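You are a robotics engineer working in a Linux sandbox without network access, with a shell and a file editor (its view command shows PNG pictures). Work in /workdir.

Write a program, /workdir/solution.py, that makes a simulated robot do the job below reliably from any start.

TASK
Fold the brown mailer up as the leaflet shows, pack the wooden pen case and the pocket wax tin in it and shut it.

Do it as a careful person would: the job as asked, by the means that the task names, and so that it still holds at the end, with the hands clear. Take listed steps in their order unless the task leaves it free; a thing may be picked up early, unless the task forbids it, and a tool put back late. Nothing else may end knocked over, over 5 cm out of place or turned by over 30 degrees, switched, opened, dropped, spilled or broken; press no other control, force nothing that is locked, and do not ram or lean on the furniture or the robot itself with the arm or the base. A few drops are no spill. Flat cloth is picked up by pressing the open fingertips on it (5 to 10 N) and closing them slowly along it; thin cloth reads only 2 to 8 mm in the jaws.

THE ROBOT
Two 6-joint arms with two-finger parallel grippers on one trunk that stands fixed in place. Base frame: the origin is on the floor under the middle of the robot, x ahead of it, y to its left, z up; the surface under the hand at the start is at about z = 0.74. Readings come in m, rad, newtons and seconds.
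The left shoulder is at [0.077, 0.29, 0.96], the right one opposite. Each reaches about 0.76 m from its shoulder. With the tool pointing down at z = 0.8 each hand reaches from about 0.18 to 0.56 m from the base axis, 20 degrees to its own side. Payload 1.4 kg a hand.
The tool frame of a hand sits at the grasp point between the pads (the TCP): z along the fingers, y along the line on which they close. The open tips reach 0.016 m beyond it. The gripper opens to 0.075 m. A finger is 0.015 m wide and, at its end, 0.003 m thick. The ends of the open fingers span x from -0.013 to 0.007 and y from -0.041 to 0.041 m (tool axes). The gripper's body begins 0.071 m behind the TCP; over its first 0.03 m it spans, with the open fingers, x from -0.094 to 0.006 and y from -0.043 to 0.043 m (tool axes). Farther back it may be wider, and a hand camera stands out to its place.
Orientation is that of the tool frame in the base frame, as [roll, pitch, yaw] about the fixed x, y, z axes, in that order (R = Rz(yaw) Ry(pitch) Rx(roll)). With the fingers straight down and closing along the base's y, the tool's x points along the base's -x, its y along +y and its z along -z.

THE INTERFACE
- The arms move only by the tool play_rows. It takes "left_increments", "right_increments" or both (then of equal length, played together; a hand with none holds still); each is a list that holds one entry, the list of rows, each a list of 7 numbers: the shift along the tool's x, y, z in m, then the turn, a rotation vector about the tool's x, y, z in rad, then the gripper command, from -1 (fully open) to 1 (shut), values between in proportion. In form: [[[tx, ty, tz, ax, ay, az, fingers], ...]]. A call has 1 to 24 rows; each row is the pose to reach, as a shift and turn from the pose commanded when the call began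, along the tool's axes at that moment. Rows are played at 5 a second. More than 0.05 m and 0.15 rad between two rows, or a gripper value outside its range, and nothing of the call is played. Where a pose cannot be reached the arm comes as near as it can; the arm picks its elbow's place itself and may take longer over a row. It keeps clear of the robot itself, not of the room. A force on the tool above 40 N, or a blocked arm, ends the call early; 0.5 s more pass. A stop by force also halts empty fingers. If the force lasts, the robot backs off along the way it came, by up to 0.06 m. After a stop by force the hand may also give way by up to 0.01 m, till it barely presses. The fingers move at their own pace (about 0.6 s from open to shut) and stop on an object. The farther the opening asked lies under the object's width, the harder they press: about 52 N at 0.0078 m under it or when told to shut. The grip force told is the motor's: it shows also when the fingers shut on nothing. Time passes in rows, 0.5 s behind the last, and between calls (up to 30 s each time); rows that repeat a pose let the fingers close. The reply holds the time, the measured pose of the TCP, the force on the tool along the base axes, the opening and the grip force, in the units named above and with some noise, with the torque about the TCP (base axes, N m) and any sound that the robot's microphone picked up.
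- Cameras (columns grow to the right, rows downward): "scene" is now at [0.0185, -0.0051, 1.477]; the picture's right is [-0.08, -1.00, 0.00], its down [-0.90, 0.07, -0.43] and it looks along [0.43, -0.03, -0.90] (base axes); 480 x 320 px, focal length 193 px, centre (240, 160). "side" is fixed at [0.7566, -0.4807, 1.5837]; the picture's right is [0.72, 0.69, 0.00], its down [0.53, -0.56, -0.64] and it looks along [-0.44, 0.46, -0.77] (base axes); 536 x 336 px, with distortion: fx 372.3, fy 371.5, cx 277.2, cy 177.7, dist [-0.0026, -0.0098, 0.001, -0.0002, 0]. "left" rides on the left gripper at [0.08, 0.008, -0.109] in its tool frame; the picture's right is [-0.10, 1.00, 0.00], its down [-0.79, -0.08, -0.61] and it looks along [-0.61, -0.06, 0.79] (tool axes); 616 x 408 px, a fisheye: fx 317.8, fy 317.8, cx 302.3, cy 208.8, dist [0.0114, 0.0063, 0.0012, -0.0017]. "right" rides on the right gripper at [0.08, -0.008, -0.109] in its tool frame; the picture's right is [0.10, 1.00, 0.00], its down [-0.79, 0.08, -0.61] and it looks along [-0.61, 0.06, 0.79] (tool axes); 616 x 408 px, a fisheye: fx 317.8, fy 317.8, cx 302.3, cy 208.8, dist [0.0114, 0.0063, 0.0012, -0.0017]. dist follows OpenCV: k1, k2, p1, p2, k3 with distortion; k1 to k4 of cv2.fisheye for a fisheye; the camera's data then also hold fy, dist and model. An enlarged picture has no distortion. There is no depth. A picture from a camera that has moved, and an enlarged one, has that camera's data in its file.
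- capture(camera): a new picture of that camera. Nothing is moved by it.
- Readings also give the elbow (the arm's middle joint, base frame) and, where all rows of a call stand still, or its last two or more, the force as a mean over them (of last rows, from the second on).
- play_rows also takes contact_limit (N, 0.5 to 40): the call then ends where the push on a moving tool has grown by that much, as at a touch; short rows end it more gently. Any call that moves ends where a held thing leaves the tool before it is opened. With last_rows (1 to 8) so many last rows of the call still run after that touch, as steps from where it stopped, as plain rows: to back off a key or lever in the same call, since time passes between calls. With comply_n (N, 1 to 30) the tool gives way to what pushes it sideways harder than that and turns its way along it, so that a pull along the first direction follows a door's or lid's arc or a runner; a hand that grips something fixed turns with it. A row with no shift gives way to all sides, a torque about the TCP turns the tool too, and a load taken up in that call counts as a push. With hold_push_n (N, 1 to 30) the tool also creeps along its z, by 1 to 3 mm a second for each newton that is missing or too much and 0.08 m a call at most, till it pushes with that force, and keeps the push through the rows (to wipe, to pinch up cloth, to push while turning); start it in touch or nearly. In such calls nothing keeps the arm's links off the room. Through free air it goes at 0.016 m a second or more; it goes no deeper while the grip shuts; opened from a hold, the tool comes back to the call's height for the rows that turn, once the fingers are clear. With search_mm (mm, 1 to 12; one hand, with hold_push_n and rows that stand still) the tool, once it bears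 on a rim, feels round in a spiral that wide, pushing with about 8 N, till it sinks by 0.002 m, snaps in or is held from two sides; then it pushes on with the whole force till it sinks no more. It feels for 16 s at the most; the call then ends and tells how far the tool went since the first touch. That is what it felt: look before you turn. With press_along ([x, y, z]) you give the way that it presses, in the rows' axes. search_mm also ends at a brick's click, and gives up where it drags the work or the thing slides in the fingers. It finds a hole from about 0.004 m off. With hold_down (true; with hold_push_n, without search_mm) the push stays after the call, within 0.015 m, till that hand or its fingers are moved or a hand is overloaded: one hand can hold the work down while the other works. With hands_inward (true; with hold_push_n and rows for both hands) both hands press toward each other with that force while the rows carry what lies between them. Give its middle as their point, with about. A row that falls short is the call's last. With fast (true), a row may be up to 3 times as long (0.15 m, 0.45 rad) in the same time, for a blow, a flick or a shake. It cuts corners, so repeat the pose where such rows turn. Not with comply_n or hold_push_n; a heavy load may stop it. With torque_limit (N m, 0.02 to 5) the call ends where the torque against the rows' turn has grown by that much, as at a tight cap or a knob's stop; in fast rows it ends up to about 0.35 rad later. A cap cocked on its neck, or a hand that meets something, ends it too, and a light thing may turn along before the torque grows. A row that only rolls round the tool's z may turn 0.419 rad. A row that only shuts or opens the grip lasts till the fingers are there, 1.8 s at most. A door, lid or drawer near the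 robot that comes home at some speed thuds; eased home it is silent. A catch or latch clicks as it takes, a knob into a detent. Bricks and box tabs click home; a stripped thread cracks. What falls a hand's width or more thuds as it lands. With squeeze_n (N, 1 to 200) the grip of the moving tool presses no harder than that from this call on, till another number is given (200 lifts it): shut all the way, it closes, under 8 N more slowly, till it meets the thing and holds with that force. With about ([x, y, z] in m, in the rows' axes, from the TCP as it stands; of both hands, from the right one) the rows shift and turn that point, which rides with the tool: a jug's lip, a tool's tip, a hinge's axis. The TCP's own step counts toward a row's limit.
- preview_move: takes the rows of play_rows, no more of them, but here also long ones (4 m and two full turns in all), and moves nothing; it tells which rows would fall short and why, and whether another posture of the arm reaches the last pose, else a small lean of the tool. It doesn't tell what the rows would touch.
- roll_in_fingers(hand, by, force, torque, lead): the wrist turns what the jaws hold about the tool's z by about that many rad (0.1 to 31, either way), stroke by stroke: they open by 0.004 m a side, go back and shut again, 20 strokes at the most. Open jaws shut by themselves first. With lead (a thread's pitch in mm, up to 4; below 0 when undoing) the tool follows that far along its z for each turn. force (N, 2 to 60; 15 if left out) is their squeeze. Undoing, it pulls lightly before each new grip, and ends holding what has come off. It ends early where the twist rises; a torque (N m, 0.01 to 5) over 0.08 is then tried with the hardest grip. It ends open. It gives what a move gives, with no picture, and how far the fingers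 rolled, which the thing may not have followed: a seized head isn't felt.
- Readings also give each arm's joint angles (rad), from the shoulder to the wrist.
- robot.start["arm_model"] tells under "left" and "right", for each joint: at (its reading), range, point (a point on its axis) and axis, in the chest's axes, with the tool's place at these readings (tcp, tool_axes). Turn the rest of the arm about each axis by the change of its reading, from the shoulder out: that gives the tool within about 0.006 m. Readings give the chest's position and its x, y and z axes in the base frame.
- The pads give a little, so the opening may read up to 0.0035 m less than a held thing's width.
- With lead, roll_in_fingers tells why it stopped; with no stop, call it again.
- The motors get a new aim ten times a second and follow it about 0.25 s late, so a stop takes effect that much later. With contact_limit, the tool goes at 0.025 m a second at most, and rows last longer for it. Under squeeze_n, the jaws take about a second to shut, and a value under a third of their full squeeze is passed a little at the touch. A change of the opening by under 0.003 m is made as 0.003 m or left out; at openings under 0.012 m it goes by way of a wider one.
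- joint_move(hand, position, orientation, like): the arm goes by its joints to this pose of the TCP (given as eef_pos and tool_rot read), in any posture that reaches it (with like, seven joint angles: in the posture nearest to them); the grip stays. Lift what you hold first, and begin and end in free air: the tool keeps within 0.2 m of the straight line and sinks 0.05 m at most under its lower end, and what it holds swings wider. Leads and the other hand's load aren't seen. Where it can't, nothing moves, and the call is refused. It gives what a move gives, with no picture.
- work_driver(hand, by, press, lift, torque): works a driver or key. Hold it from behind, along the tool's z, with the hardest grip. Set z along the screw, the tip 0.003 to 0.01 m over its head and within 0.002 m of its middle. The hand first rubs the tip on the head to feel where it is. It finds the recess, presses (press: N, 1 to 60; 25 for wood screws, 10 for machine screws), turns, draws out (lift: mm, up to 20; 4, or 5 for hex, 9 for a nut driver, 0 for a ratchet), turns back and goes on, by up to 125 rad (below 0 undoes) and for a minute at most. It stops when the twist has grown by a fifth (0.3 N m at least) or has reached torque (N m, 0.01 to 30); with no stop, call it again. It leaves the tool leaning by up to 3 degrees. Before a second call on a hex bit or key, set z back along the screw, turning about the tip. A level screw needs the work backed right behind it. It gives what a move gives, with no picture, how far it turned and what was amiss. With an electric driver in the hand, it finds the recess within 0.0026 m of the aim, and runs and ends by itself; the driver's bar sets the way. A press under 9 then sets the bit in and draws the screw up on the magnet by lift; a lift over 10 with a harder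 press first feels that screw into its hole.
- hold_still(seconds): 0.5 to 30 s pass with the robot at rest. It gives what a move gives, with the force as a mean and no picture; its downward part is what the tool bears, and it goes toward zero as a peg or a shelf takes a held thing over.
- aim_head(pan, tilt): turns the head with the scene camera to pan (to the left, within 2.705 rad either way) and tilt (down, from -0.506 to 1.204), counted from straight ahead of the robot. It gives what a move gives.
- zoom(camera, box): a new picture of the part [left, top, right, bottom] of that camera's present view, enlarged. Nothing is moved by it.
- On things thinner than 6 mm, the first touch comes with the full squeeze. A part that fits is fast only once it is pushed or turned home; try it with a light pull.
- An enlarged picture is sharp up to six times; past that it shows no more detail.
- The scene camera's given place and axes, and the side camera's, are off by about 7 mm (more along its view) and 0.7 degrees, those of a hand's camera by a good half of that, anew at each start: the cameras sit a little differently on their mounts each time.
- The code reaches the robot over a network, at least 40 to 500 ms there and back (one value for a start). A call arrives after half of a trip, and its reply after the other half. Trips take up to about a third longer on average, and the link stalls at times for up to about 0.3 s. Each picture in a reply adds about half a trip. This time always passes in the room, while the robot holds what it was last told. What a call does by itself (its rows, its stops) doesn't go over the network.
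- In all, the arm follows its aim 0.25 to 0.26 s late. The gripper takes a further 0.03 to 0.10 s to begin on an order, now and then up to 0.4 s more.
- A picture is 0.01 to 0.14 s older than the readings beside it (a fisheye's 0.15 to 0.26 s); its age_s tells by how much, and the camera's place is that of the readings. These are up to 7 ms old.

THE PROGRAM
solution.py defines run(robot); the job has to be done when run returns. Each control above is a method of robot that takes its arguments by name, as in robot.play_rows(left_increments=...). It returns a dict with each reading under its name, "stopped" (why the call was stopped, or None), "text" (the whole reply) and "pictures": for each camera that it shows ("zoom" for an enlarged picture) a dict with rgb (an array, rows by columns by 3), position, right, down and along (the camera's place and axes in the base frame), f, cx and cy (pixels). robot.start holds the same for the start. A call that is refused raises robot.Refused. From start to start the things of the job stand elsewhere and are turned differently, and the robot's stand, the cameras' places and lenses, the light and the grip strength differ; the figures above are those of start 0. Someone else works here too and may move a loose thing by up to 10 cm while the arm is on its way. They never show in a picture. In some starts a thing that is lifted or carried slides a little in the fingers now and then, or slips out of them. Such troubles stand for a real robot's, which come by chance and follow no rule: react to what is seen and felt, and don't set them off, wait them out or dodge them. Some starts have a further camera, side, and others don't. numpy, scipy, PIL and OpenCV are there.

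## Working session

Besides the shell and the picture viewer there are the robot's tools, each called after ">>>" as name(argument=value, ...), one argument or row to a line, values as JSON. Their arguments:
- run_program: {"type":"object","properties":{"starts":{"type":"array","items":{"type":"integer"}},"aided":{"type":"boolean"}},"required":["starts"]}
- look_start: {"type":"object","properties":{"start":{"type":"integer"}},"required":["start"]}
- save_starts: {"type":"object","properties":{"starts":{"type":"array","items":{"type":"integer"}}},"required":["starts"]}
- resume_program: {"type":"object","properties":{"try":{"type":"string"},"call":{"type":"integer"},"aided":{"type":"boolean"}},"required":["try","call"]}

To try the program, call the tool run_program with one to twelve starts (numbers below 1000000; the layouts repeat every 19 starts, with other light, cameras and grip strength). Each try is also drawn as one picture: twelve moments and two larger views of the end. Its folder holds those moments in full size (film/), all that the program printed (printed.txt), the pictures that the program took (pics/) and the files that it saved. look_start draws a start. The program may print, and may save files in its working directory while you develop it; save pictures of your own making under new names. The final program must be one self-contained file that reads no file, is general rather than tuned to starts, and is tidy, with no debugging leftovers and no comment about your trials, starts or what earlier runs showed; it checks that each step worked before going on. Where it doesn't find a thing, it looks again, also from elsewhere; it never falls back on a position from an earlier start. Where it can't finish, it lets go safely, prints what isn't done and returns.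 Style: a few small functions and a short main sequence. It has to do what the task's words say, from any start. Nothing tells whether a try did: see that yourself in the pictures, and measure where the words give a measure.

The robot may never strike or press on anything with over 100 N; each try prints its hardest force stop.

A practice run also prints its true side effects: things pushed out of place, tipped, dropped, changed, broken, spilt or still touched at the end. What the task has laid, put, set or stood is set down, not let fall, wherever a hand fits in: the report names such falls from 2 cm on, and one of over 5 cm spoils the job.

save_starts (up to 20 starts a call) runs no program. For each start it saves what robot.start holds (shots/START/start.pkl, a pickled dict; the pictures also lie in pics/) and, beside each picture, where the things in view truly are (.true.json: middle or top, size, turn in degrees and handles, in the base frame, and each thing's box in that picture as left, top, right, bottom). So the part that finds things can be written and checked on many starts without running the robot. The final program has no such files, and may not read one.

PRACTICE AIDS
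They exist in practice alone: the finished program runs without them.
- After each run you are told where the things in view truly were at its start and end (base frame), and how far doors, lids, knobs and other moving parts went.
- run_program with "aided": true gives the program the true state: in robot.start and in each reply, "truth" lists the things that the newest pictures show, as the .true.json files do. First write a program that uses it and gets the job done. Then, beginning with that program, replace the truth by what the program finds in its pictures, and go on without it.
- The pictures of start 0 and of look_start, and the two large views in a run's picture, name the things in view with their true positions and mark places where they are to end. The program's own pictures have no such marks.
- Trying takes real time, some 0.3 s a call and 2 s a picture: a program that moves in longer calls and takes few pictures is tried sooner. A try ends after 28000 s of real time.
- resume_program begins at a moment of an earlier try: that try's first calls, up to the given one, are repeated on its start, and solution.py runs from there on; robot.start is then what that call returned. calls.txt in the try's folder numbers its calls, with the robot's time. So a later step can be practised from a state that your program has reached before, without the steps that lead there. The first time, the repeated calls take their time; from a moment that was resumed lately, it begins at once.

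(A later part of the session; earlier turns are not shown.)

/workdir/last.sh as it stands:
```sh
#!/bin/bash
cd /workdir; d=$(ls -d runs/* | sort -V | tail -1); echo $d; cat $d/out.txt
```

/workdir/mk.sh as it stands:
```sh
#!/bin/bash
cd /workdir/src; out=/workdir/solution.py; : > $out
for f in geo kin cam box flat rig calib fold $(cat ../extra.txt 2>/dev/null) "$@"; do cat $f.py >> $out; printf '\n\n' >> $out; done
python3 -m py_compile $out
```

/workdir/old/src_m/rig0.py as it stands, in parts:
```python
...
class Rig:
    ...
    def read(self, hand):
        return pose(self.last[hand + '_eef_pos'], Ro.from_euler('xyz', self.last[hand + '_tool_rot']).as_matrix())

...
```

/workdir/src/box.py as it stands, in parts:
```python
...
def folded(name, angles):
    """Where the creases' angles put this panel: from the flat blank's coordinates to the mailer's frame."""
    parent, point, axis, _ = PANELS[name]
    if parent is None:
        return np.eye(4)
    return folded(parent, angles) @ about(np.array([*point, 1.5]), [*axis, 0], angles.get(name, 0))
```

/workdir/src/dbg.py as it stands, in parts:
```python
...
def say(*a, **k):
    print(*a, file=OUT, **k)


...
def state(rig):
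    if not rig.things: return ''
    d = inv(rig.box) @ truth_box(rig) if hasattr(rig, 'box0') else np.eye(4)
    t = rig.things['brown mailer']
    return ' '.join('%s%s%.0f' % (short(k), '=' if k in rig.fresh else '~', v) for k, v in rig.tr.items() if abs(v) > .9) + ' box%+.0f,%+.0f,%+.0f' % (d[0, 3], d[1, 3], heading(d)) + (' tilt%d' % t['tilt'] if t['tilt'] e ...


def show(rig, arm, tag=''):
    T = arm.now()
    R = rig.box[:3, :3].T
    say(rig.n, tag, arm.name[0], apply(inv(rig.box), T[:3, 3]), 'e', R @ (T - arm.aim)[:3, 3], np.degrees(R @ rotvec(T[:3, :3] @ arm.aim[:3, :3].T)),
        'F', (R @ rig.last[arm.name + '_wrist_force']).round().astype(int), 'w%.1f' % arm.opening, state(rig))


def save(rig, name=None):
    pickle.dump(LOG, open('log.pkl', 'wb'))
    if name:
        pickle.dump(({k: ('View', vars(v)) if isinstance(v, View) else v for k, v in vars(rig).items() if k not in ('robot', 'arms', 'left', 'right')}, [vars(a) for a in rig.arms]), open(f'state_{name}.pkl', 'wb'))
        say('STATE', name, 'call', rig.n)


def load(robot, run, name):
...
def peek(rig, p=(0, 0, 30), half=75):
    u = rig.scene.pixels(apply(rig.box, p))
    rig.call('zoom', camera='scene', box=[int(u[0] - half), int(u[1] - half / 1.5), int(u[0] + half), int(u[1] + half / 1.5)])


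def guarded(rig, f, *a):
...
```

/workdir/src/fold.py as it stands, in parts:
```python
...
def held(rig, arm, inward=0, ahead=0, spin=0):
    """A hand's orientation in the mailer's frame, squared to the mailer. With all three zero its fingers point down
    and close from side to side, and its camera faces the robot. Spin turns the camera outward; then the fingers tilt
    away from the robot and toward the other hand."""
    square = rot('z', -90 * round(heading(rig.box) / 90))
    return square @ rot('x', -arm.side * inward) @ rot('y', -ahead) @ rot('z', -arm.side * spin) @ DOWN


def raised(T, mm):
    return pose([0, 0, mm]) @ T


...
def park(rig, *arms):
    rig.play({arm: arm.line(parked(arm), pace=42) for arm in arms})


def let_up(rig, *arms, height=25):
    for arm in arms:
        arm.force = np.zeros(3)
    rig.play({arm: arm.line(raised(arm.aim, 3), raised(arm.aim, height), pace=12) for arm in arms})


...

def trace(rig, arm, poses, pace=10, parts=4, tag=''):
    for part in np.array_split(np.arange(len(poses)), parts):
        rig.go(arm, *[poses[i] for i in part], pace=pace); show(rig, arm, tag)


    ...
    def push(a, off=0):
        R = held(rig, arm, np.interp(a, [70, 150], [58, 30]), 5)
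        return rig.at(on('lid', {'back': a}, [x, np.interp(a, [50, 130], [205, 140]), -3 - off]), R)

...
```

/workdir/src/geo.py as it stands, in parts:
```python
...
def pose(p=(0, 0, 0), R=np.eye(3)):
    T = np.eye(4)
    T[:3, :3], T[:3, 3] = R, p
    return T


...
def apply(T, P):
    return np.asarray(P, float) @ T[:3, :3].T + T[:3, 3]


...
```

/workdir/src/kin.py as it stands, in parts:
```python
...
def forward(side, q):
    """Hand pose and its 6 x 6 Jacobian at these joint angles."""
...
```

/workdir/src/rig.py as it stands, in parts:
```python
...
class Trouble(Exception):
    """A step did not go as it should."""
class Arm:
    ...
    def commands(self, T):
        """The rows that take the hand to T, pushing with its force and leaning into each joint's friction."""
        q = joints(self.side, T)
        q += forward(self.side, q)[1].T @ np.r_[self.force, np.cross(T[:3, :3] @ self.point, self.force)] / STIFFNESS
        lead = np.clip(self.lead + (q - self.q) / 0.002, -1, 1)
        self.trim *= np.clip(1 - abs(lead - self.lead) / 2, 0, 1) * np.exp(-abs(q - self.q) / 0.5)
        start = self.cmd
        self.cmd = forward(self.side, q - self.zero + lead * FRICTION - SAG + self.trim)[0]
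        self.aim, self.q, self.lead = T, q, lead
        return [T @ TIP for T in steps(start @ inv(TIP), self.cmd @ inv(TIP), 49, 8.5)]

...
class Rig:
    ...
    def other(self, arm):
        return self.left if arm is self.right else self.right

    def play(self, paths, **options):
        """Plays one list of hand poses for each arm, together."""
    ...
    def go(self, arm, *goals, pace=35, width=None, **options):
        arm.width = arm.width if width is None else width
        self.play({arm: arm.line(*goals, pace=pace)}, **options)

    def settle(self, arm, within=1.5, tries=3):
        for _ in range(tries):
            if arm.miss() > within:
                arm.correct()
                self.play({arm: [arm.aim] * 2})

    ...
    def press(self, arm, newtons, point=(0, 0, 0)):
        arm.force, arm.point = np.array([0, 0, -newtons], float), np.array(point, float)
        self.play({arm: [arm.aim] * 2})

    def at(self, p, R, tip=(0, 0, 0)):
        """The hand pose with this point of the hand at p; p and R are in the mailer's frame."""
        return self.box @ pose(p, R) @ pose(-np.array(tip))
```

```bash
cd /workdir; ls my | head -80; ls runs | tail -8; ls runs/030_start1 runs/030_start1/film; cat src/flat.py; cat chk.py; cat dev.py
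```

```text
a.png
b.png
cal.pkl
f_017_left.png
f_019_left.png
f_021_left.png
f_023_left.png
f_026_left.png
f_028_left.png
f_030_left.png
f_033_left.png
f_035_left.png
f_038_left.png
f_041_left.png
f_043_left.png
f_046_left.png
f_048_left.png
f_051_left.png
f_055_right.png
f_057_right.png
f_059_right.png
f_061_right.png
f_064_right.png
f_066_right.png
f_068_right.png
f_071_right.png
f_073_right.png
f_076_right.png
f_079_right.png
f_081_right.png
f_084_right.png
f_086_right.png
f_089_right.png
rect.png
s0.png
scene_0.png
scene_10.png
023_start1
024_start1
025_start1
026_start1
027_start1
028_start1
029_start1
030_start1
runs/030_start1:
calls.txt
film
film.png
log.pkl
out.txt
pics
printed.txt
solution.py
state_R.pkl
state_end.pkl
state_front.pkl
state_held.pkl
state_lifted.pkl

runs/030_start1/film:
00_0s.png
01_18s.png
02_31s.png
03_48s.png
04_68s.png
05_88s.png
06_114s.png
07_134s.png
08_162s.png
09_190s.png
10_214s.png
11_249s.png
# ---------------------------------------------------------------- finding the flat blank

def along_outline(poly, step=4):
    """Points along a closed polygon and its outward normals there."""
    P, N = [], []
    for a, b in zip(poly, np.roll(poly, -1, 0)):
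        length = np.linalg.norm(b - a)
        for u in np.arange(3, length - 2, step) if length > 7 else []:
            P.append([*(a + u * (b - a) / length), 2.8])
            N.append([(b - a)[1] / length, (a - b)[0] / length, 0])
    return np.array(P), np.array(N)


RIM, RIM_OUT = along_outline(OUTLINE)


def rim_edges(view, T, reach):
    """Where brown card meets grey table near each point of the outline, seen from the camera pose T."""
    uv = view.pixels(RIM, T)
    t = view.pixels(RIM + np.cross(RIM_OUT, [0, 0, 1]), T) - uv
    t /= np.linalg.norm(t, axis=1, keepdims=True) + 1e-9
    n = t[:, ::-1] * [1, -1]
    n *= np.sign(((view.pixels(RIM + RIM_OUT, T) - uv) * n).sum(1))[:, None]
    s = np.arange(-reach - 4, reach + 8.1, 0.5)
    c = sum(view.sample(uv[:, None] + s[None, :, None] * n[:, None] + k * t[:, None]) for k in (-1, 0, 1)) / 3
    warm = c[..., 0] - c[..., 2]
    drop = (warm[:, 6:-18] - warm[:, 10:-14]) * (c[:, 24:, 2] > 1.15 * c[:, :-24, 2])
    k, i = np.clip(drop.argmax(1), 1, drop.shape[1] - 2), np.arange(len(uv))
    a, b, c = drop[i, k - 1], drop[i, k], drop[i, k + 1]
    shift = s[8:-16][k] + 0.5 * np.clip((a - c) / (2 * (a - 2 * b + c) - 1e-6), -1, 1)
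    return uv + shift[:, None] * n, n, view.inside(uv, 4) & (b > 8)


def fit_rim(view, T, reaches, free=nudge, size=6):
    """Camera pose in the flat blank's frame, its information matrix and the number of edge points that agree."""
    for reach in reaches:
        e, n, ok = rim_edges(view, T, reach)
        if ok.sum() < 20:
            return T, np.eye(size), 0
        step = (lambda x: T @ free(x)) if size == 6 else (lambda x: free(x) @ T)
        r = least_squares(lambda x: ((view.pixels(RIM[ok], step(x)) - e[ok]) * n[ok]).sum(1), np.zeros(size),
                          loss='cauchy', f_scale=max(reach / 6, 0.5), x_scale='jac', max_nfev=25)
        T = step(r.x)
    return T, r.jac.T @ r.jac, int((abs(r.fun) < 1).sum())


def top_view(view, z, cell, x=(50, 850), y=(-650, 650)):
    """The picture laid on a level plane (rows along x, columns along y), the grid, and which cells it shows."""
    X, Y = np.meshgrid(np.arange(*x, cell), np.arange(*y, cell), indexing='ij')
    P = np.stack([X, Y, np.full(X.shape, z)], -1)
    uv, eye = view.pixels(P), view.T[:3, 3]
    clear = eye[0] + (X - eye[0]) * (eye[2] - 890) / (eye[2] - z) > 165
    return view.sample(uv), P, view.inside(uv) & (clear | (eye[2] < 1300))


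def table_tint(rgb, P, seen):
    """Log colour ratios (red to blue, green to blue) of the grey table."""
    c = np.log(rgb[seen & (abs(P[..., 0] - 420) < 200) & (abs(P[..., 1]) < 420)] + 4)
    c = c[c[:, 2] > np.percentile(c[:, 2], 45)]
    return np.median(c[:, :2] - c[:, 2:], 0)


def find_blank(view):
    """Pose of the flat blank in a head picture and how well its shape matches (0 to 1)."""
    cell = 5
    rgb, P, seen = top_view(view, TABLE + 3, cell)
    c = np.log(rgb + 4)
    brown = np.clip((c[..., 0] - c[..., 2] - table_tint(rgb, P, seen)[0] - 0.27) / 0.12, -1, 1) * seen
    brown = cv2.copyMakeBorder(brown.astype(np.float32), 64, 64, 64, 64, cv2.BORDER_CONSTANT)
    best = (-1,)
    for deg in range(0, 360, 3):
        shape = np.zeros((129, 129), np.uint8)
        cv2.fillPoly(shape, [np.round((OUTLINE @ rot('z', deg)[:2, :2].T / cell + 64)[:, ::-1] * 8).astype(np.int32)], 1, shift=3)
        ring = cv2.dilate(shape, np.ones((11, 11), np.uint8)) - shape
        score = cv2.matchTemplate(brown, (shape / shape.sum() - ring / ring.sum()).astype(np.float32) / 2, cv2.TM_CCORR)
        i = np.unravel_index(score.argmax(), score.shape)
        best = max(best, (score[i], deg, i))
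    M = pose([*P[best[2]][:2], TABLE], rot('z', best[1]))
    T = fit_rim(view, inv(M) @ view.T, (8, 4, 3), slide, 3)[0]
    return view.T @ inv(T), float(best[0])


def tip_pixel(grey, guess):
    """The end of the dark finger that stands up into the picture near this pixel."""
    u0, v0 = np.round(guess).astype(int) - 24
    crop = cv2.resize(cv2.GaussianBlur(grey[v0:v0 + 60, u0:u0 + 48], (0, 0), 0.6), None, fx=4, fy=4, interpolation=cv2.INTER_CUBIC)
    labels = cv2.connectedComponents((crop < (np.percentile(crop[-40:], 10) + np.median(crop[:100])) / 2).astype(np.uint8))[1]
    ys, xs = np.nonzero(labels == np.bincount(labels[-20:].ravel(), minlength=2)[1:].argmax() + 1)
    if len(ys) < 50:
        return guess
    top = np.sort(ys)[12]
    return np.array([u0 + (xs[ys < top + 20].mean() + 0.5) / 4 - 0.5, v0 + (top + 0.5) / 4 - 0.5])


TIPS = np.array([[5.5, -39.2, -0.5], [5.5, 39.2, -0.5]])
"""Offline clearance checks: hand model (fingertip frame, mm) against the panels, the table and the platform."""
exec(open('/workdir/dev.py').read())
from scipy.spatial import ConvexHull
SECT=[(0,-5,2.5),(-25,-26,7.5),(-55,-56,17),(-73,-94,24),(-87,-94,27)]
def boxpts(x,y,z): return np.array([(a,b,c) for a in x for b in y for c in z],float)
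def hand_pieces(w):
    P={}
    for s in (1,-1):
        sec=[boxpts((x,7),(s*w/2,s*(w/2+t)),(z,)) for z,x,t in SECT]
        P['tip%+d'%s]=np.vstack(sec[:2]); P['mid%+d'%s]=np.vstack(sec[1:3]); P['base%+d'%s]=np.vstack(sec[2:])
    P['rail']=boxpts((-94,6),(-48,48),(-87,-117))
    P['wrist']=np.array([(-44+33*np.cos(a),33*np.sin(a),z) for a in np.arange(12)*np.pi/6 for z in (-117,-215)])
    P['cam']=apply(pose([80,0,-125],rot('y',-38)),boxpts((-21,21),(-21,21),(-24,2)))
    P['stalk']=boxpts((-10,75),(-12,12),(-135,-160))
    return P
_H={}
def hulls(w):
    w=round(w)
    if w not in _H: _H[w]={k:(v,np.unique(ConvexHull(v).equations.round(5),axis=0)) for k,v in hand_pieces(w).items()}
    return _H[w]
def fill(poly,step=3):
    poly=np.array(poly,np.float32); out=[]
    for a,b in zip(poly,np.roll(poly,-1,0)): out+=[a+(b-a)*u for u in np.linspace(0,1,int(np.linalg.norm(b-a)/2)+2)]
    lo,hi=poly.min(0),poly.max(0)
    out+=[(x,y) for x in np.arange(lo[0],hi[0],step) for y in np.arange(lo[1],hi[1],step) if cv2.pointPolygonTest(poly,(float(x),float(y)),False)>0]
    return np.c_[np.array(out),np.full(len(out),1.5)]
PP={k:fill(v[3]) for k,v in PANELS.items()}
def sh(n): return ''.join(w[0] for w in n.split()) if ' ' in n else n
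def clear(T,w,angles,box=None):
    """{(panel, piece): clearance}; T is the hand pose in the mailer's frame."""
    out={}; H=hulls(w)
    for n,P in PP.items():
        Q=apply(inv(T)@folded(n,angles),P)
        for k,(v,E) in H.items(): out[sh(n),k]=(Q@E[:,:3].T+E[:,3]).max(1).min()-1.5
    for k,(v,E) in H.items():
        out['table',k]=apply(T,v)[:,2].min()
        if box is not None:
            W=apply(box@T,v); out['platform',k]=np.max([W[:,0]-160,W[:,2]-890,865-W[:,2]],0).min()
    return out
def report(arm,seq,box,lim=8,skip=(),tag=''):
    """seq: (T, width, angles) triples. Prints the least reach margin and the clearances under lim."""
    worst={}; m=[]
    for i,(T,w,a) in enumerate(seq):
        m.append(min(margin(arm.side,b@T) for b in (box if isinstance(box,list) else [box])))
        for (p,k),d in clear(T,w,a,box[0] if isinstance(box,list) else box).items():
            if (p,k[:3]) in skip or (p,) in skip or k[:3] in skip: continue
            if d<worst.get(p,(lim,))[0]: worst[p]=(d,k,i)
    print(tag,'m%.2f@%d'%(min(m),np.argmin(m)),' '.join('%s:%s%+.0f@%d'%(p,k,d,i) for p,(d,k,i) in worst.items()))
def around(x,y=0,dx=20,dy=30,da=5): return [BOX(x+a,y+b,-90+c) for a in (-dx,dx) for b in (-dy,dy) for c in (-da,da)]
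def at(p,R,tip=(0,0,0)): return pose(p,R)@pose(-np.array(tip,float))
def which(arm,T):
    q=joints(arm.side,T); m=np.minimum(q-Q_LOW,Q_HIGH-q); m[2]=min(m[2],q[2]-.3); return 'j%d%s'%(m.argmin()+1,'-' if q[m.argmin()]<(Q_LOW+Q_HIGH)[m.argmin()]/2 else '+')
def report(arm,seq,box,lim=8,skip=(),tag=''):
    worst={}; m=[]; box=box if isinstance(box,list) else [box]
    for i,(T,w,a) in enumerate(seq):
        m.append(min((margin(arm.side,b@T),i,which(arm,b@T)) for b in box))
        for (p,k),d in clear(T,w,a,box[0]).items():
            if (p,k[:3]) in skip or p in skip or k[:3] in skip: continue
            if d<worst.get(p,(lim,))[0]: worst[p]=(d,k,i)
    print(tag,'m%.2f@%d%s'%min(m),' '.join('%s:%s%+.0f@%d'%(p,k,d,i) for p,(d,k,i) in worst.items()))
def outer_tip(Rr,w,direction): return np.array([0,w/2*np.sign(Rr[:,1]@direction),0])
import sys,json,glob,pickle,os,time
for f in ('geo','kin','cam','box','flat'): exec(open(f'/workdir/src/{f}.py').read())
np.set_printoptions(precision=1,suppress=True,linewidth=200)
def loadpic(p):
    p=p.replace('.png','')
    d=json.load(open(p+'.json')); d['rgb']=cv2.imread(p+'.png')[:,:,::-1].copy(); return d
for f in ('rig','calib','fold'): exec(open(f'/workdir/src/{f}.py').read())
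class FakeArm:
    def __init__(s,name): s.name,s.side,s.u=name,SIDE[name],-SIDE[name]
L,R=FakeArm('left'),FakeArm('right')
def BOX(x,y=0,yaw=-90): return pose([x,y,TABLE],rot('z',yaw))
```

View /workdir/start0/pics/000_side.png

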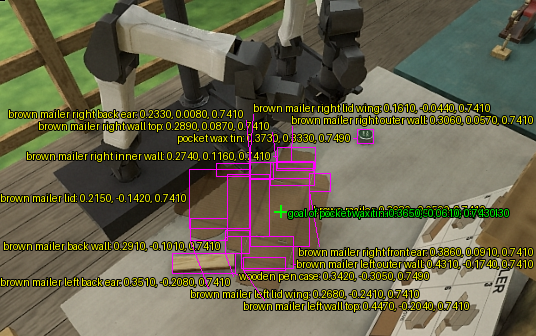

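View /workdir/runs/030_start1/film.png

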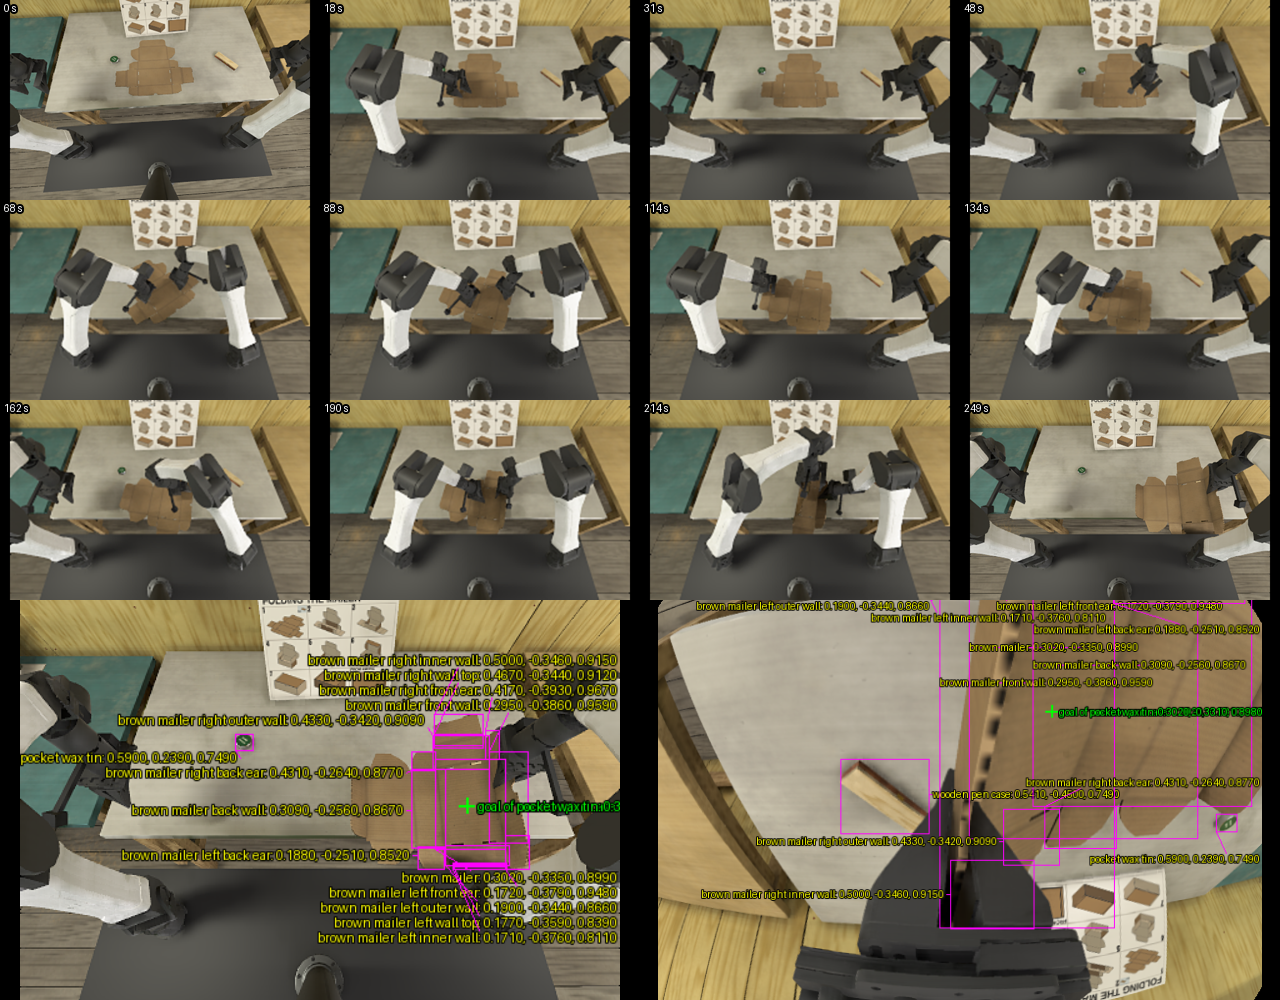

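```bash
cd /workdir; sed -n 1,200p runs/030_start1/out.txt | cut -c1-190; cat shots/1/pics/*scene*.true.json | head -c 3500
```

```text
ROUND [90.8 62.3] -90.74942378417218
40 dragged l [-74.2 -97.1   4.8] e [-10.   10.6   1.8] [2.2 2.3 0.5] F [-4 -3  8] w0.0  box+29,-42,+37
40 dragged r [119.5  -7.    4. ] e [-2.1 -9.4  1. ] [-2.1  0.4  0.4] F [-4  7  6] w0.0  box+29,-42,+37
ROUND [48.4 32.9] -53.74942378417218
44 dragged l [-119.5  -36.5    5.1] e [8.1 5.7 2.1] [ 1.6 -1.4 -0.1] F [-4 -1  6] w0.0  box-1,-25,+22
44 dragged r [ 76.  -76.3   4.8] e [-11.  -10.2   1.8] [-2.1  2.3  0.5] F [1 5 6] w0.0  box-1,-25,+22
ROUND [27.2 19.2] -31.74942378417218
48 dragged l [-98.8  53.9   5.1] e [11.1  3.1  2.1] [ 0.5 -2.1 -0.2] F [-3  0  7] w0.0  box-9,-20,+15
48 dragged r [ 42.2 -92.1   4.6] e [-13.4  -4.    1.6] [-0.8  3.2 -0.6] F [3 2 4] w0.0  box-9,-20,+15
ROUND [9.1 8.4] -16.749423784172183
52 dragged l [-52.7 105.2   5.2] e [9.1 1.7 2.2] [ 0.2 -1.8 -0.3] F [-3  0  6] w0.0  box-4,-6,+5
52 dragged r [ 20.9 -92.4   4.3] e [-13.3  -2.4   1.3] [-0.2  3.2 -0.8] F [4 1 4] w0.0  box-4,-6,+5
ROUND [3.  3.5] -10.749423784172185
56 dragged l [-28.6 119.5   5.2] e [9.8 1.1 2.2] [ 0.3 -2.2 -0.1] F [-4  1  6] w0.0  box-2,-1,+1
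56 dragged r [ 10.1 -90.7   4.1] e [-14.4  -2.4   1.1] [ 0.   3.3 -0.7] F [4 1 4] w0.0  box-2,-1,+1
STATE R call 59
62 over l [ 25.2 254.4  12.9] e [-0.2 -0.1 -0. ] [0.1 0.1 0.7] F [ 4  1 -3] w74.4  box+0,+0,-0
65 pressed l [ 18.  257.5  -3. ] e [-7.4  2.9 -6.9] [1.4 0.9 0.6] F [-3 -2 30] w74.2  box+0,+0,-0
66 gripped l [ 18.1 257.1  -3.1] e [-7.4  2.5 -7. ] [1.5 0.8 0.4] F [-4  0 29] w69.6  box-0,+2,-0
67 shift l [ 18.3 258.4  -3. ] e [-7.2  3.8 -6.9] [1.6 0.8 0.5] F [-5 -2 29] w69.6  box-0,+2,-0
68 shift l [ 18.1 257.3  -3.1] e [-7.3  2.7 -7. ] [1.7 0.8 0.4] F [-4 -1 29] w69.6  box-0,+2,-0
69 lean l [ 22.4 247.   23.6] e [-3.   3.2 -4.4] [0.7 0.7 0.8] F [ 3  3 22] w51.4 tuck=46 box+0,+0,-0
72 open l [ 27.8 249.3  82. ] e [2.4 5.5 4. ] [ 1.9 -0.6 -0.2] F [-1  2 -3] w61.4 tuck=20 box-1,-1,-0
77 over r [ 31.1 -87.8  11.6] e [-4.3 -1.2 -1.3] [-0.1  0.9  0.9] F [ 2  2 -3] w74.9 tuck~20 box-1,-1,-0
80 pressed r [ 28.3 -91.5  -2. ] e [-7.1 -4.9 -6. ] [-1.3  0.9  1.3] F [-4  4 29] w74.4 tuck~20 box-1,-1,-0
81 gripped r [ 28.7 -92.7  -2.3] e [-6.8 -6.1 -6.2] [-1.6  0.6  1.4] F [-4  2 30] w70.1 tuck~20 box-1,-2,-0
82 shift r [ 28.7 -92.9  -2.3] e [-6.7 -6.3 -6.2] [-1.6  0.6  1.5] F [-3  2 30] w70.1 tuck~20 box-1,-2,-0
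83 shift r [ 28.8 -93.2  -2.3] e [-6.7 -6.6 -6.2] [-1.8  0.5  1.4] F [-4  3 29] w70.1 tuck~20 box-1,-2,-0
84 lean r [ 29.7 -69.4  21.9] e [-5.7  6.3 -6.2] [ 1.8  0.8 -1.4] F [ 1  1 19] w49.7 front=12 tuck~20 box-1,-3,-0
87 open r [ 34.2 -74.6  78.8] e [-1.3  1.1  0.7] [-0.5  0.5  1. ] F [-1  0 -3] w59.8 front=12 tuck~20 box-0,-4,-0
93 hold l [-6.3 35.6  2. ] e [-0.4  0.3 -2.3] [ 0.7 -0.4  0.3] F [-1  1 23] w0.0 front=12 tuck~20 box-1,-0,-0
STATE held call 93
97 before r [  28.  -124.5   23.8] e [-3.   0.4 -0.2] [ 0.1  0.9 -0.2] F [0 0 3] w39.8 front=12 tuck~20 box-1,-0,-0
99 front r [ 29.2 -77.3  31.5] e [-1.8 -8.9 -9.5] [-2.6  1.1 -1.1] F [-1 -4 -5] w40.1 front=30 tuck~20 box-1,-0,-0
100 front r [ 28.7 -59.6  35.2] e [ -2.3 -16.8 -11.3] [-3.5  0.8 -1.3] F [ 0 -5 -4] w40.3 front=52 tuck~20 box-1,-0,-0
101 front r [ 27.3 -45.6  27.1] e [ -3.7 -27.7  -7.4] [-5.5  1.1 -1.4] F [-4 -9  2] w40.3 front=70 tuck~20 box-1,-0,-0
102 front r [ 26.8 -37.6   6.9] e [ -4.2 -31.4  -7.6] [-6.1  1.3 -1.8] F [ -4 -10   5] w40.3 front=71 tuck~20 box-1,-0,-0
103 flat r [ 25.4 -39.4   5.6] e [ -5.6 -33.2  -8.9] [-6.6  1.2 -0.8] F [ 1 -6 18] w39.8 front=71 tuck~20 box-1,-0,-0
109 held r [ 31.  -37.3   0.2] e [  0.  -12.2  -7.8] [-1.4  0.2 -1.6] F [ 1 -3 21] w1.9 front=36 tuck~20 box+4,+23,-0 tilt1
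STATE front call 109
113 before l [-17.7 287.4  38.9] e [ 1.3 -0.6 -1.5] [-0.  -0.8 -0.2] F [ 0  1 -2] w74.9 front=36 tuck=20 box+4,+23,-0 tilt1
114 under l [-20.2 214.   37.7] e [-1.2  5.9 -2.7] [0.8 0.3 0.4] F [ 3  9 -3] w74.9 front=37 back=2 lid=2 tuck=21 box+3,+23,-0 tilt1
115 lid l [-18.6 184.9 120.3] e [ 0.4 15.3 -1.5] [2.8 0.1 1.2] F [-2  6 -1] w74.9 front=52 back=8 lid=6 tuck=18 box+4,+21,-0 tilt16
116 lid l [-19.2 113.7 168.1] e [-0.2 17.5 -1.2] [3.  0.1 0.8] F [-7  5  1] w74.9 front=46 back=46 lid=10 box+4,+22,-0 tilt10
117 lid l [-17.9  10.  176.1] e [1.1 3.7 2.3] [ 0.4 -0.4  0.1] F [-8  7 -2] w74.9 front=49 back=86 lid=7 tuck=5 box+4,+21,-0 tilt13
118 out l [-16.  229.  197.9] e [ 3.   1.8 -0.7] [ 0.4 -0.7  0.3] F [-6 -3 -1] w74.9 front=36 back=36 tuck=9 box+3,+23,-0
STATE lifted call 118
120 under l [-21.2 208.5  51.4] e [-1.2  8.5  1.7] [-0.1  1.1  1.1] F [ 2  8 -1] w0.0 front=36 back=18 lid=-3 tuck=13 box+3,+23,-0
121 back l [-16.2 173.5 112.1] e [ 3.8 12.   5.9] [0.6 0.3 1.7] F [3 8 2] w0.0 front=36 back=29 lid=2 tuck=24 box+4,+23,-0 tilt1
122 back l [-18.4 110.7 128.1] e [1.6 3.1 4.8] [-0.2  0.1  0.5] F [5 3 2] w0.0 front=36 back=31 lid=5 tuck=83 box+4,+23,-0
123 back l [-19.2  59.8 121.8] e [0.8 2.1 7. ] [-0.8  0.6  0.6] F [-7  4  5] w0.0 front=36 back=46 lid=6 tuck=116 box+3,+23,-0
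124 back l [-20.3  21.9  88.7] e [-0.3  0.1 -0.8] [0.1 0.8 0.7] F [-5  3  1] w0.0 front=36 back=34 tuck~116 box+3,+23,-0
125 back l [-20.7   0.2  61.7] e [-0.7  0.4  1. ] [-0.2  0.2  0.7] F [-6  3  1] w0.0 front=36 back=34 tuck~116 box+3,+23,-0
126 back l [-17.5 -16.7  33.7] e [ 2.5  1.8 -0.3] [0.4 0.1 0.9] F [-6  4  2] w0.0 front=36 back=34 tuck~116 box+3,+23,-0
127 dwell l [-15.5 -18.6  34.5] e [ 4.5 -0.1  0.6] [ 0.3 -0.3  0.9] F [-5  4  2] w0.0 front=36 back=34 tuck~116 box+3,+23,-0
127  r [ 30.9 -37.3   0.2] e [ -0.1 -12.2  -7.8] [-1.2 -0.4 -1.3] F [ 0 -5 22] w1.9 front=36 back=34 tuck~116 box+3,+23,-0
128 out l [-19.2 136.4 111.6] e [ 0.8  1.6 -1.5] [0.4 0.1 0.2] F [-6 -3  1] w0.0 front=36 back=30 tuck=46 box+3,+23,-0
li=-6 lt=-7 lo=-65 lbe=-13 front=55 back=29 tuck~46 box-25,-276,+6 tilt32
STATE end call 132
{"time_s": 0.0, "things": [{"name": "brown mailer", "centre": [0.46, -0.001, 0.741], "size": [0.201, 0.115, 0.003], "yaw": -90.0, "tilt": 0, "foot_top_z": [0.74, 0.743], "box": [204, 108, 260, 138]}, {"name": "wooden pen case", "centre": [0.541, -0.45, 0.749], "size": [0.15, 0.036, 0.018], "yaw": -139.0, "tilt": 0, "foot_top_z": [0.74, 0.758], "box": [327, 83, 366, 113]}, {"name": "brown mailer inside", "top": [0.464, -0.001, 0.743], "size": [0.157, 0.088], "yaw": -90.0}, {"name": "pocket wax tin", "centre": [0.59, 0.239, 0.749], "size": [0.051, 0.051, 0.018], "yaw": 50.0, "tilt": 0, "foot_top_z": [0.74, 0.758], "box": [160, 89, 174, 103]}, {"name": "brown mailer left inner wall", "centre": [0.46, 0.197, 0.741], "handles": [[0.46, 0.219, 0.741]], "moves": "turns", "axis": [1.0, 0.0, 0.0], "pivot": [0.46, 0.167, 0.741], "now": 0.0, "shut_open": [90.0, 0.0], "box": [168, 113, 186, 139]}, {"name": "brown mailer left wall top", "centre": [0.46, 0.164, 0.741], "moves":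 "turns", "axis": [1.0, 0.0, 0.0], "pivot": [0.46, 0.16, 0.741], "now": 0.0, "shut_open": [90.0, 0.0], "box": [185, 113, 188, 139]}, {"name": "brown mailer left front ear", "centre": [0.373, 0.121, 0.741], "handles": [[0.377, 0.141, 0.741]], "moves": "turns", "axis": [1.0, 0.0, 0.0], "pivot": [0.371, 0.096, 0.741], "now": -0.0, "shut_open": [90.0, 0.0], "box": [190, 139, 205, 153]}, {"name": "brown mailer right inner wall", "centre": [0.46, -0.2, 0.741], "handles": [[0.46, -0.222, 0.741]], "moves": "turns", "axis": [-1.0, 0.0, 0.0], "pivot": [0.46, -0.17, 0.741], "now": 0.0, "shut_open": [90.0, 0.0], "box": [275, 108, 294, 133]}, {"name": "brown mailer left outer wall", "centre": [0.46, 0.13, 0.741], "moves": "turns", "axis": [1.0, 0.0, 0.0], "pivot": [0.46, 0.099, 0.741], "now": -0.0, "shut_open": [90.0, 0.0], "box": [187, 111, 204, 140]}]}
```

```bash
cd /workdir
python3 - <<'E'
import re
p='/workdir/src/rig.py'; s=open(p).read()
s=s.replace('''        """The rows that take the hand to T, pushing with its force and leaning into each joint's friction."""
''','''        """The rows that take the hand to T, or to (T, force), pushing with that force and leaning into each joint's
        friction."""
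        if isinstance(T, tuple):
            T, self.force = T
''')
open(p,'w').write(s)
p='/workdir/src/fold.py'; s=open(p).read()
s=s[:s.index('def trace(')]
s+='''def push(rig, name, angles, spot, R, newtons, off=0):
    """A row in which the shut fingertips push on this spot of a panel's outer face."""
    M = folded(name, {**rig.angles, **angles})
    p = apply(M, [*spot, -2.5 - off])
    return rig.at([*p[:2], max(p[2], 6)], R), newtons * (rig.box @ M)[:3, 2]


def trace(rig, arm, rows, parts=4, tag=''):
    for part in np.array_split(np.arange(len(rows)), parts):
        rig.play({arm: [rows[i] for i in part]}); show(rig, arm, tag)


def crease_front(rig, arm, x):
    """The fingers slide under the pried front wall and fold it flat on the floor, where they hold it down."""
    def row(a, r=46, newtons=7):
        R = held(rig, arm, np.interp(a, [35, 130, 172], [58, 30, 40]), 5)
        return push(rig, 'front', {'front': a}, (x, -57.5 - r), R, newtons)

    rig.go(arm, raised(row(0, 80)[0], 70), row(0, 80)[0], width=0)
    rig.settle(arm); show(rig, arm, 'before')
    rig.go(arm, row(0)[0], pace=10); show(rig, arm, 'under')
    trace(rig, arm, [row(a, newtons=min(a / 4, 7)) for a in np.linspace(12, 172, 28)], 5, 'front')
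    let_up(rig, rig.other(arm), height=60)
    rig.go(arm, rig.at([x, -14, 13], held(rig, arm, 54, 5)), pace=12)
    rig.press(arm, 20); show(rig, arm, 'held')


def crease_back(rig, arm, x):
    """The fingers slide under the pried tuck and lift the lid, then fold the back wall flat."""
    def lift(a, y=215, newtons=2.0):
        R = held(rig, arm, np.interp(a, [20, 100], [58, 45]), 5)
        return push(rig, 'lid', {'back': a, 'lid': min(a / 3, 9)}, (x, y), R, newtons)

    def row(a, newtons=7, off=0):
        R = held(rig, arm, np.interp(a, [80, 160], [58, 28]), 5)
        return push(rig, 'back', {'back': a}, (x, 57.5 + 46), R, newtons, off)

    rig.go(arm, raised(lift(0, 305)[0], 70), lift(0, 305)[0], width=0)
    rig.settle(arm); show(rig, arm, 'before')
    rig.go(arm, lift(0, 262)[0], pace=10); show(rig, arm, 'under')
    trace(rig, arm, [lift(a, np.interp(a, [3, 30], [255, 200])) for a in np.linspace(3, 115, 24)], 4, 'lid')
    trace(rig, arm, [lift(a, 200, 0) for a in np.linspace(105, 30, 9)], 1, 'out')
    save(rig, 'lifted')
    rig.go(arm, row(35)[0], pace=15); show(rig, arm, 'under')
    trace(rig, arm, [row(a, np.interp(a, [45, 100, 140, 170], [0, 7, 7, 16])) for a in np.linspace(40, 170, 28)], 6, 'back')
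    show(rig, rig.other(arm))
    trace(rig, arm, [row(a, 0) for a in np.linspace(165, 70, 12)], 2, 'out')
    rig.go(arm, pose(rig.box[:3, 1] * 100) @ arm.aim)
'''
open(p,'w').write(s)
E
cat > src/e9.py <<'E'
def main(rig):
    b, a = rig.arms
    crease_front(rig, a, 25)
    if rig.tr['front'] < 140: raise Trouble('front')
    save(rig, 'front')
    crease_back(rig, b, -15)
    save(rig, 'back')
    a.force = np.zeros(3)
    trace(rig, a, [push(rig, 'front', {'front': t}, (25, -103), held(rig, a, 54, 5), 0) for t in np.linspace(170, 70, 12)], 2, 'free')
    rig.go(a, pose([0, -100, 40]) @ a.aim, pace=25)
    park(rig, a, b); peek(rig, half=80); say(state(rig))


def run(robot):
    guarded(load(robot, 30, 'held'), main)
E
./mk.sh dbg e9
```

```text
(no output)
```

>>> resume_program(
  try="runs/030_start1",
  call=93,
  aided=true,
)

```text
start 1: the program ran to its end; ended at 239 s after 38 calls; force stops 0; side effects: none; picture: runs/031_start1/film.png
truly, at the start (base frame, m): brown mailer middle [0.46, -0.001, 0.741], turned -90.0 degrees; wooden pen case middle [0.541, -0.45, 0.749], turned -139.0 degrees; brown mailer inside top [0.464, -0.001, 0.743], turned -90.0 degrees; pocket wax tin middle [0.59, 0.239, 0.749], turned 50.0 degrees; brown mailer left inner wall middle [0.46, 0.197, 0.741], turned to 0.0 degrees (shut 90.0, open 0.0); brown mailer left wall top middle [0.46, 0.164, 0.741], turned to 0.0 degrees (shut 90.0, open 0.0); brown mailer left front ear middle [0.373, 0.121, 0.741], turned to -0.0 degrees (shut 90.0, open 0.0); brown mailer right inner wall middle [0.46, -0.2, 0.741], turned to 0.0 degrees (shut 90.0, open 0.0); brown mailer left outer wall middle [0.46, 0.13, 0.741], turned to -0.0 degrees (shut 90.0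, open 0.0)
truly, at the end (base frame, m): brown mailer middle [0.374, -0.051, 0.741], turned -6.0 degrees; wooden pen case middle [0.541, -0.45, 0.749], turned -139.0 degrees; brown mailer inside top [0.375, -0.047, 0.743], turned -6.0 degrees; pocket wax tin middle [0.59, 0.239, 0.749], turned 50.0 degrees; brown mailer left front ear middle [0.252, -0.11, 0.773], turned to -44.9 degrees (shut 90.0, open 0.0); brown mailer front wall middle [0.369, -0.104, 0.771], turned to 97.6 degrees (shut 90.0, open 0.0); brown mailer left lid wing middle [0.271, 0.04, 0.857], turned to 0.1 degrees (shut 90.0, open 0.0); brown mailer right front ear middle [0.482, -0.134, 0.773], turned to -44.9 degrees (shut 90.0, open 0.0); brown mailer tuck flap middle [0.383, 0.036, 0.938], turned to 19.3 degrees (shut 90.0, open 0.0); brown mailer lid middle [0.382, 0.029, 0.856], turned to -0.1 degrees (shut 90.0, open 0.0); brown mailer left back ear middle [0.259, 0.028, 0.769], turned to -8.2 degrees (shut 90.0, open 0.0); brown mailer left outer wall middle [0.243, -0.037, 0.741], turned to -0.9 degrees (shut 90.0, open 0.0); brown mailer left wall top middle [0.21, -0.034, 0.74], turned to 0.2 degrees (shut 90.0, open 0.0); brown mailer left inner wall middle [0.177, -0.031, 0.74], turned to 0.0 degrees (shut 90.0, open 0.0); brown mailer back wall middle [0.381, 0.012, 0.772], turned to 78.9 degrees (shut 90.0, open 0.0); brown mailer right outer wall middle [0.505, -0.064, 0.742], turned to 0.0 degrees (shut 90.0, open 0.0)
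truly, parts that move: brown mailer left inner wall turns from 90 (shut) to 0 (open) degrees: 0 at the start, 0 to 0 on the way, 0 at the end; brown mailer left wall top turns from 90 (shut) to 0 (open) degrees: 0 at the start, 0 to 0.2 on the way, 0.2 at the end; brown mailer left front ear turns from 90 (shut) to 0 (open) degrees: -0 at the start, -78.3 to -0 on the way, -44.9 at the end; brown mailer right inner wall turns from 90 (shut) to 0 (open) degrees: 0 at the start, 0 to 0 on the way, -0 at the end; brown mailer left outer wall turns from 90 (shut) to 0 (open) degrees: -0 at the start, -1 to -0 on the way, -0.9 at the end; brown mailer right front ear turns from 90 (shut) to 0 (open) degrees: -0 at the start, -78.3 to -0 on the way, -44.9 at the end; brown mailer right wall top turns from 90 (shut) to 0 (open) degrees: 0 at the start, 0 to 0 on the way, -0 at the end; brown mailer right outer wall turns from 90 (shut) to 0 (open) degrees: -0 at the start, -0 to 0.4 on the way, 0 at the end
```

```bash
cd /workdir; ./last.sh | cut -c1-170
```

```text
runs/031_start1
97 before r [  27.8 -136.8    8.1] e [2.8 0.7 2.1] [ 0.3 -0.1 -0. ] F [ 0  0 -2] w0.0 front=12 tuck~20 box-1,-0,-0
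98 under r [  22.9 -108.2    3. ] e [-2.1 -4.7 -3. ] [-0.9  0.7 -0.5] F [ 3 -4 -2] w0.0 front=12 tuck~20 box-1,-0,-0
99 front r [ 22.7 -90.5  39.6] e [-2.3  4.1 10.5] [2.7 1.1 0.1] F [ 4 -6 -7] w0.0 front=44 back=2 tuck~20 box-1,-0,-0 tilt3
100 front r [ 23.1 -66.1  50.1] e [-1.9  5.5  4.7] [1.3 0.7 0.3] F [ 1 -5 -6] w0.0 front=79 back=1 tuck~20 box-1,-0,-0 tilt1
101 front r [ 15.9 -40.1  45.1] e [-9.1  3.3 -0.4] [0.2 1.8 0.1] F [-4 -5  2] w0.0 front=113 tuck~20 box-1,-0,-0
102 front r [ 18.2 -24.2  33. ] e [-6.8 -0.7  0.2] [-0.3  1.7 -0.5] F [ 0 -3  9] w0.0 rfe=-4 lfe=-4 front=137 tuck~20 box-1,-0,-0
103 front r [ 18.5 -19.2  24.1] e [-6.5 -6.7 12.2] [ 1.3  3.2 -0.9] F [ -1 -10  21] w0.0 rfe=-31 lfe=-31 front=149 tuck~20 box-1,-0,-0
106 held r [ 22.  -12.   13.4] e [-3.   2.   0.4] [1.2 0.2 0.1] F [-2  2 23] w0.0 rfe=-74 lfe=-74 front=162 tuck~20 box+1,+6,+2
STATE front call 106
110 before l [-12.  307.    7.2] e [3.  2.  1.2] [ 0.3 -0.1  0.3] F [ 0  0 -3] w0.0 rfe=-78 lfe=-78 front=162 tuck=20 box+1,+6,+2
111 under l [-13.1 265.7   5. ] e [ 1.9  3.7 -1. ] [ 0.5 -0.2  0.4] F [ 3  5 -3] w0.0 rfe=-78 lfe=-78 front=163 lid=2 tuck=23 box+1,+6,+2
112 lid l [ -9.9 186.2  84.4] e [5.1 2.2 6.6] [-0.7 -1.2  0.2] F [ 5  5 -2] w0.0 rfe=-78 lfe=-78 front=163 back=28 lid=13 tuck=22 box+1,+6,+2
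113 lid l [-12.1 125.7 125.6] e [ 2.9 -2.8  0.7] [-0.5 -0.4  0.1] F [ 0  2 -3] w0.0 rfe=-78 lfe=-78 front=163 back=59 lid=10 tuck=22 box+1,+6,+2
114 lid l [-16.1  57.9 146.8] e [-1.1 -1.3  2.9] [-0.5  0.2 -0.3] F [-7  3  1] w0.0 rfe=-78 lfe=-78 front=163 back=88 lid=9 tuck=22 box+1,+6,+2
115 lid l [-16.6 -10.5 126.6] e [-1.6  0.1  0. ] [-0.   0.5  0.1] F [-7  4  1] w0.0 rfe=-78 lfe=-78 front=163 back=116 lid=8 tuck=22 box+1,+6,+2
116 out l [-15.6 178.3  78.3] e [-0.6  2.1 -1.9] [0.6 0.9 0.5] F [-4 -1  1] w0.0 rfe=-78 lfe=-78 front=163 back=52 lid=1 tuck=22 box+1,+6,+2
STATE lifted call 116
117 under l [-16.7  97.4  24. ] e [-1.7 -0.  -0.6] [0.5 0.7 0. ] F [2 2 3] w0.0 rfe=-78 lfe=-78 front=163 back=52 lid=1 tuck=22 box+1,+6,+2
118 back l [-15.1  83.2  39.2] e [-0.1 -1.3  0.2] [-0.6  0.6  0. ] F [ 5  3 -4] w0.0 rfe=-78 lfe=-78 front=163 back=64 tuck=22 box+1,+6,+2
119 back l [-20.1  60.2  51.7] e [-5.1 -6.6  5. ] [-1.8  1.3 -1. ] F [-1  2 -3] w0.0 rfe=-78 lfe=-78 front=163 back=93 tuck=22 box+1,+6,+2
120 back l [-21.1  36.8  52.3] e [ -6.1 -10.8   5.7] [-2.1  1.2 -1.2] F [-1  3 -2] w0.0 rfe=-78 lfe=-78 front=163 back=118 tuck=22 box+1,+6,+2
121 back l [-20.8  23.   42. ] e [-5.8 -7.1  3.4] [-1.5  1.3 -0.1] F [-5  5  5] w0.0 rfe=-78 lfe=-78 rbe=-1 lbe=-1 front=163 back=136 tuck=22 box+1,+6,+2
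122 back l [-21.2  19.7  37.9] e [-6.2  0.4 10.4] [-1.6  2.5  0.1] F [-5 10 14] w0.0 rfe=-78 lfe=-78 lo=-1 rbe=-7 lbe=-7 front=163 back=141 lid=-1 tuck=22 box+1,+6,+2
123 back l [-21.1  17.6  32.2] e [-6.1  4.7 18.8] [-2.3  2.8 -0. ] F [-5  9 29] w0.0 rfe=-78 lfe=-78 lo=-1 rbe=-19 lbe=-19 front=163 back=146 lid=-9 tuck=20 box+1,+6,+2
123  r [ 22.2 -12.1  12.8] e [-2.8  1.9 -0.2] [ 1.3 -0.2  0.2] F [-1  0 22] w0.0 rfe=-78 lfe=-78 lo=-1 rbe=-19 lbe=-19 front=163 back=146 lid=-9 tuck=20 box+1,+6,+2
124 out l [-16.1  37.1  43.7] e [-1.1  0.5  1. ] [ 0.   0.5 -0.3] F [ 5 -1 -2] w0.0 rfe=-78 lfe=-78 lo=-1 rbe=-8 lbe=-8 front=163 back=125 tuck=19 box+1,+6,+2
125 out l [-15.6  78.1  42.5] e [-0.6  1.1 -0.8] [ 0.2  0.2 -0.2] F [ 0 -1  2] w0.0 rfe=-78 lfe=-78 lo~-1 rbe=-8 lbe=-8 front=163 back=80 tuck=19 box+1,+6,+2
STATE back call 126
127 free r [ 22.8 -33.6  43. ] e [-2.2  1.4  1.8] [ 0.7 -0.2  0.9] F [ 3  0 -3] w0.0 rfe=-45 lfe=-45 rbe=-8 lbe=-8 front=109 back=79 tuck~19 box+2,+12,+3
128 free r [ 23.9 -77.2  42. ] e [-1.1 -0.3 -0.9] [-0.3 -0.1  0.2] F [-5  1  2] w0.0 rfe=-45 lfe=-45 rbe=-8 lbe=-8 front=98 back=79 tuck=19 box+2,+15,+3
rfe=-45 lfe=-45 rbe~-8 lbe=-8 front=98 back=79 tuck=19 box+2,+15,+3
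STATE end call 131
```

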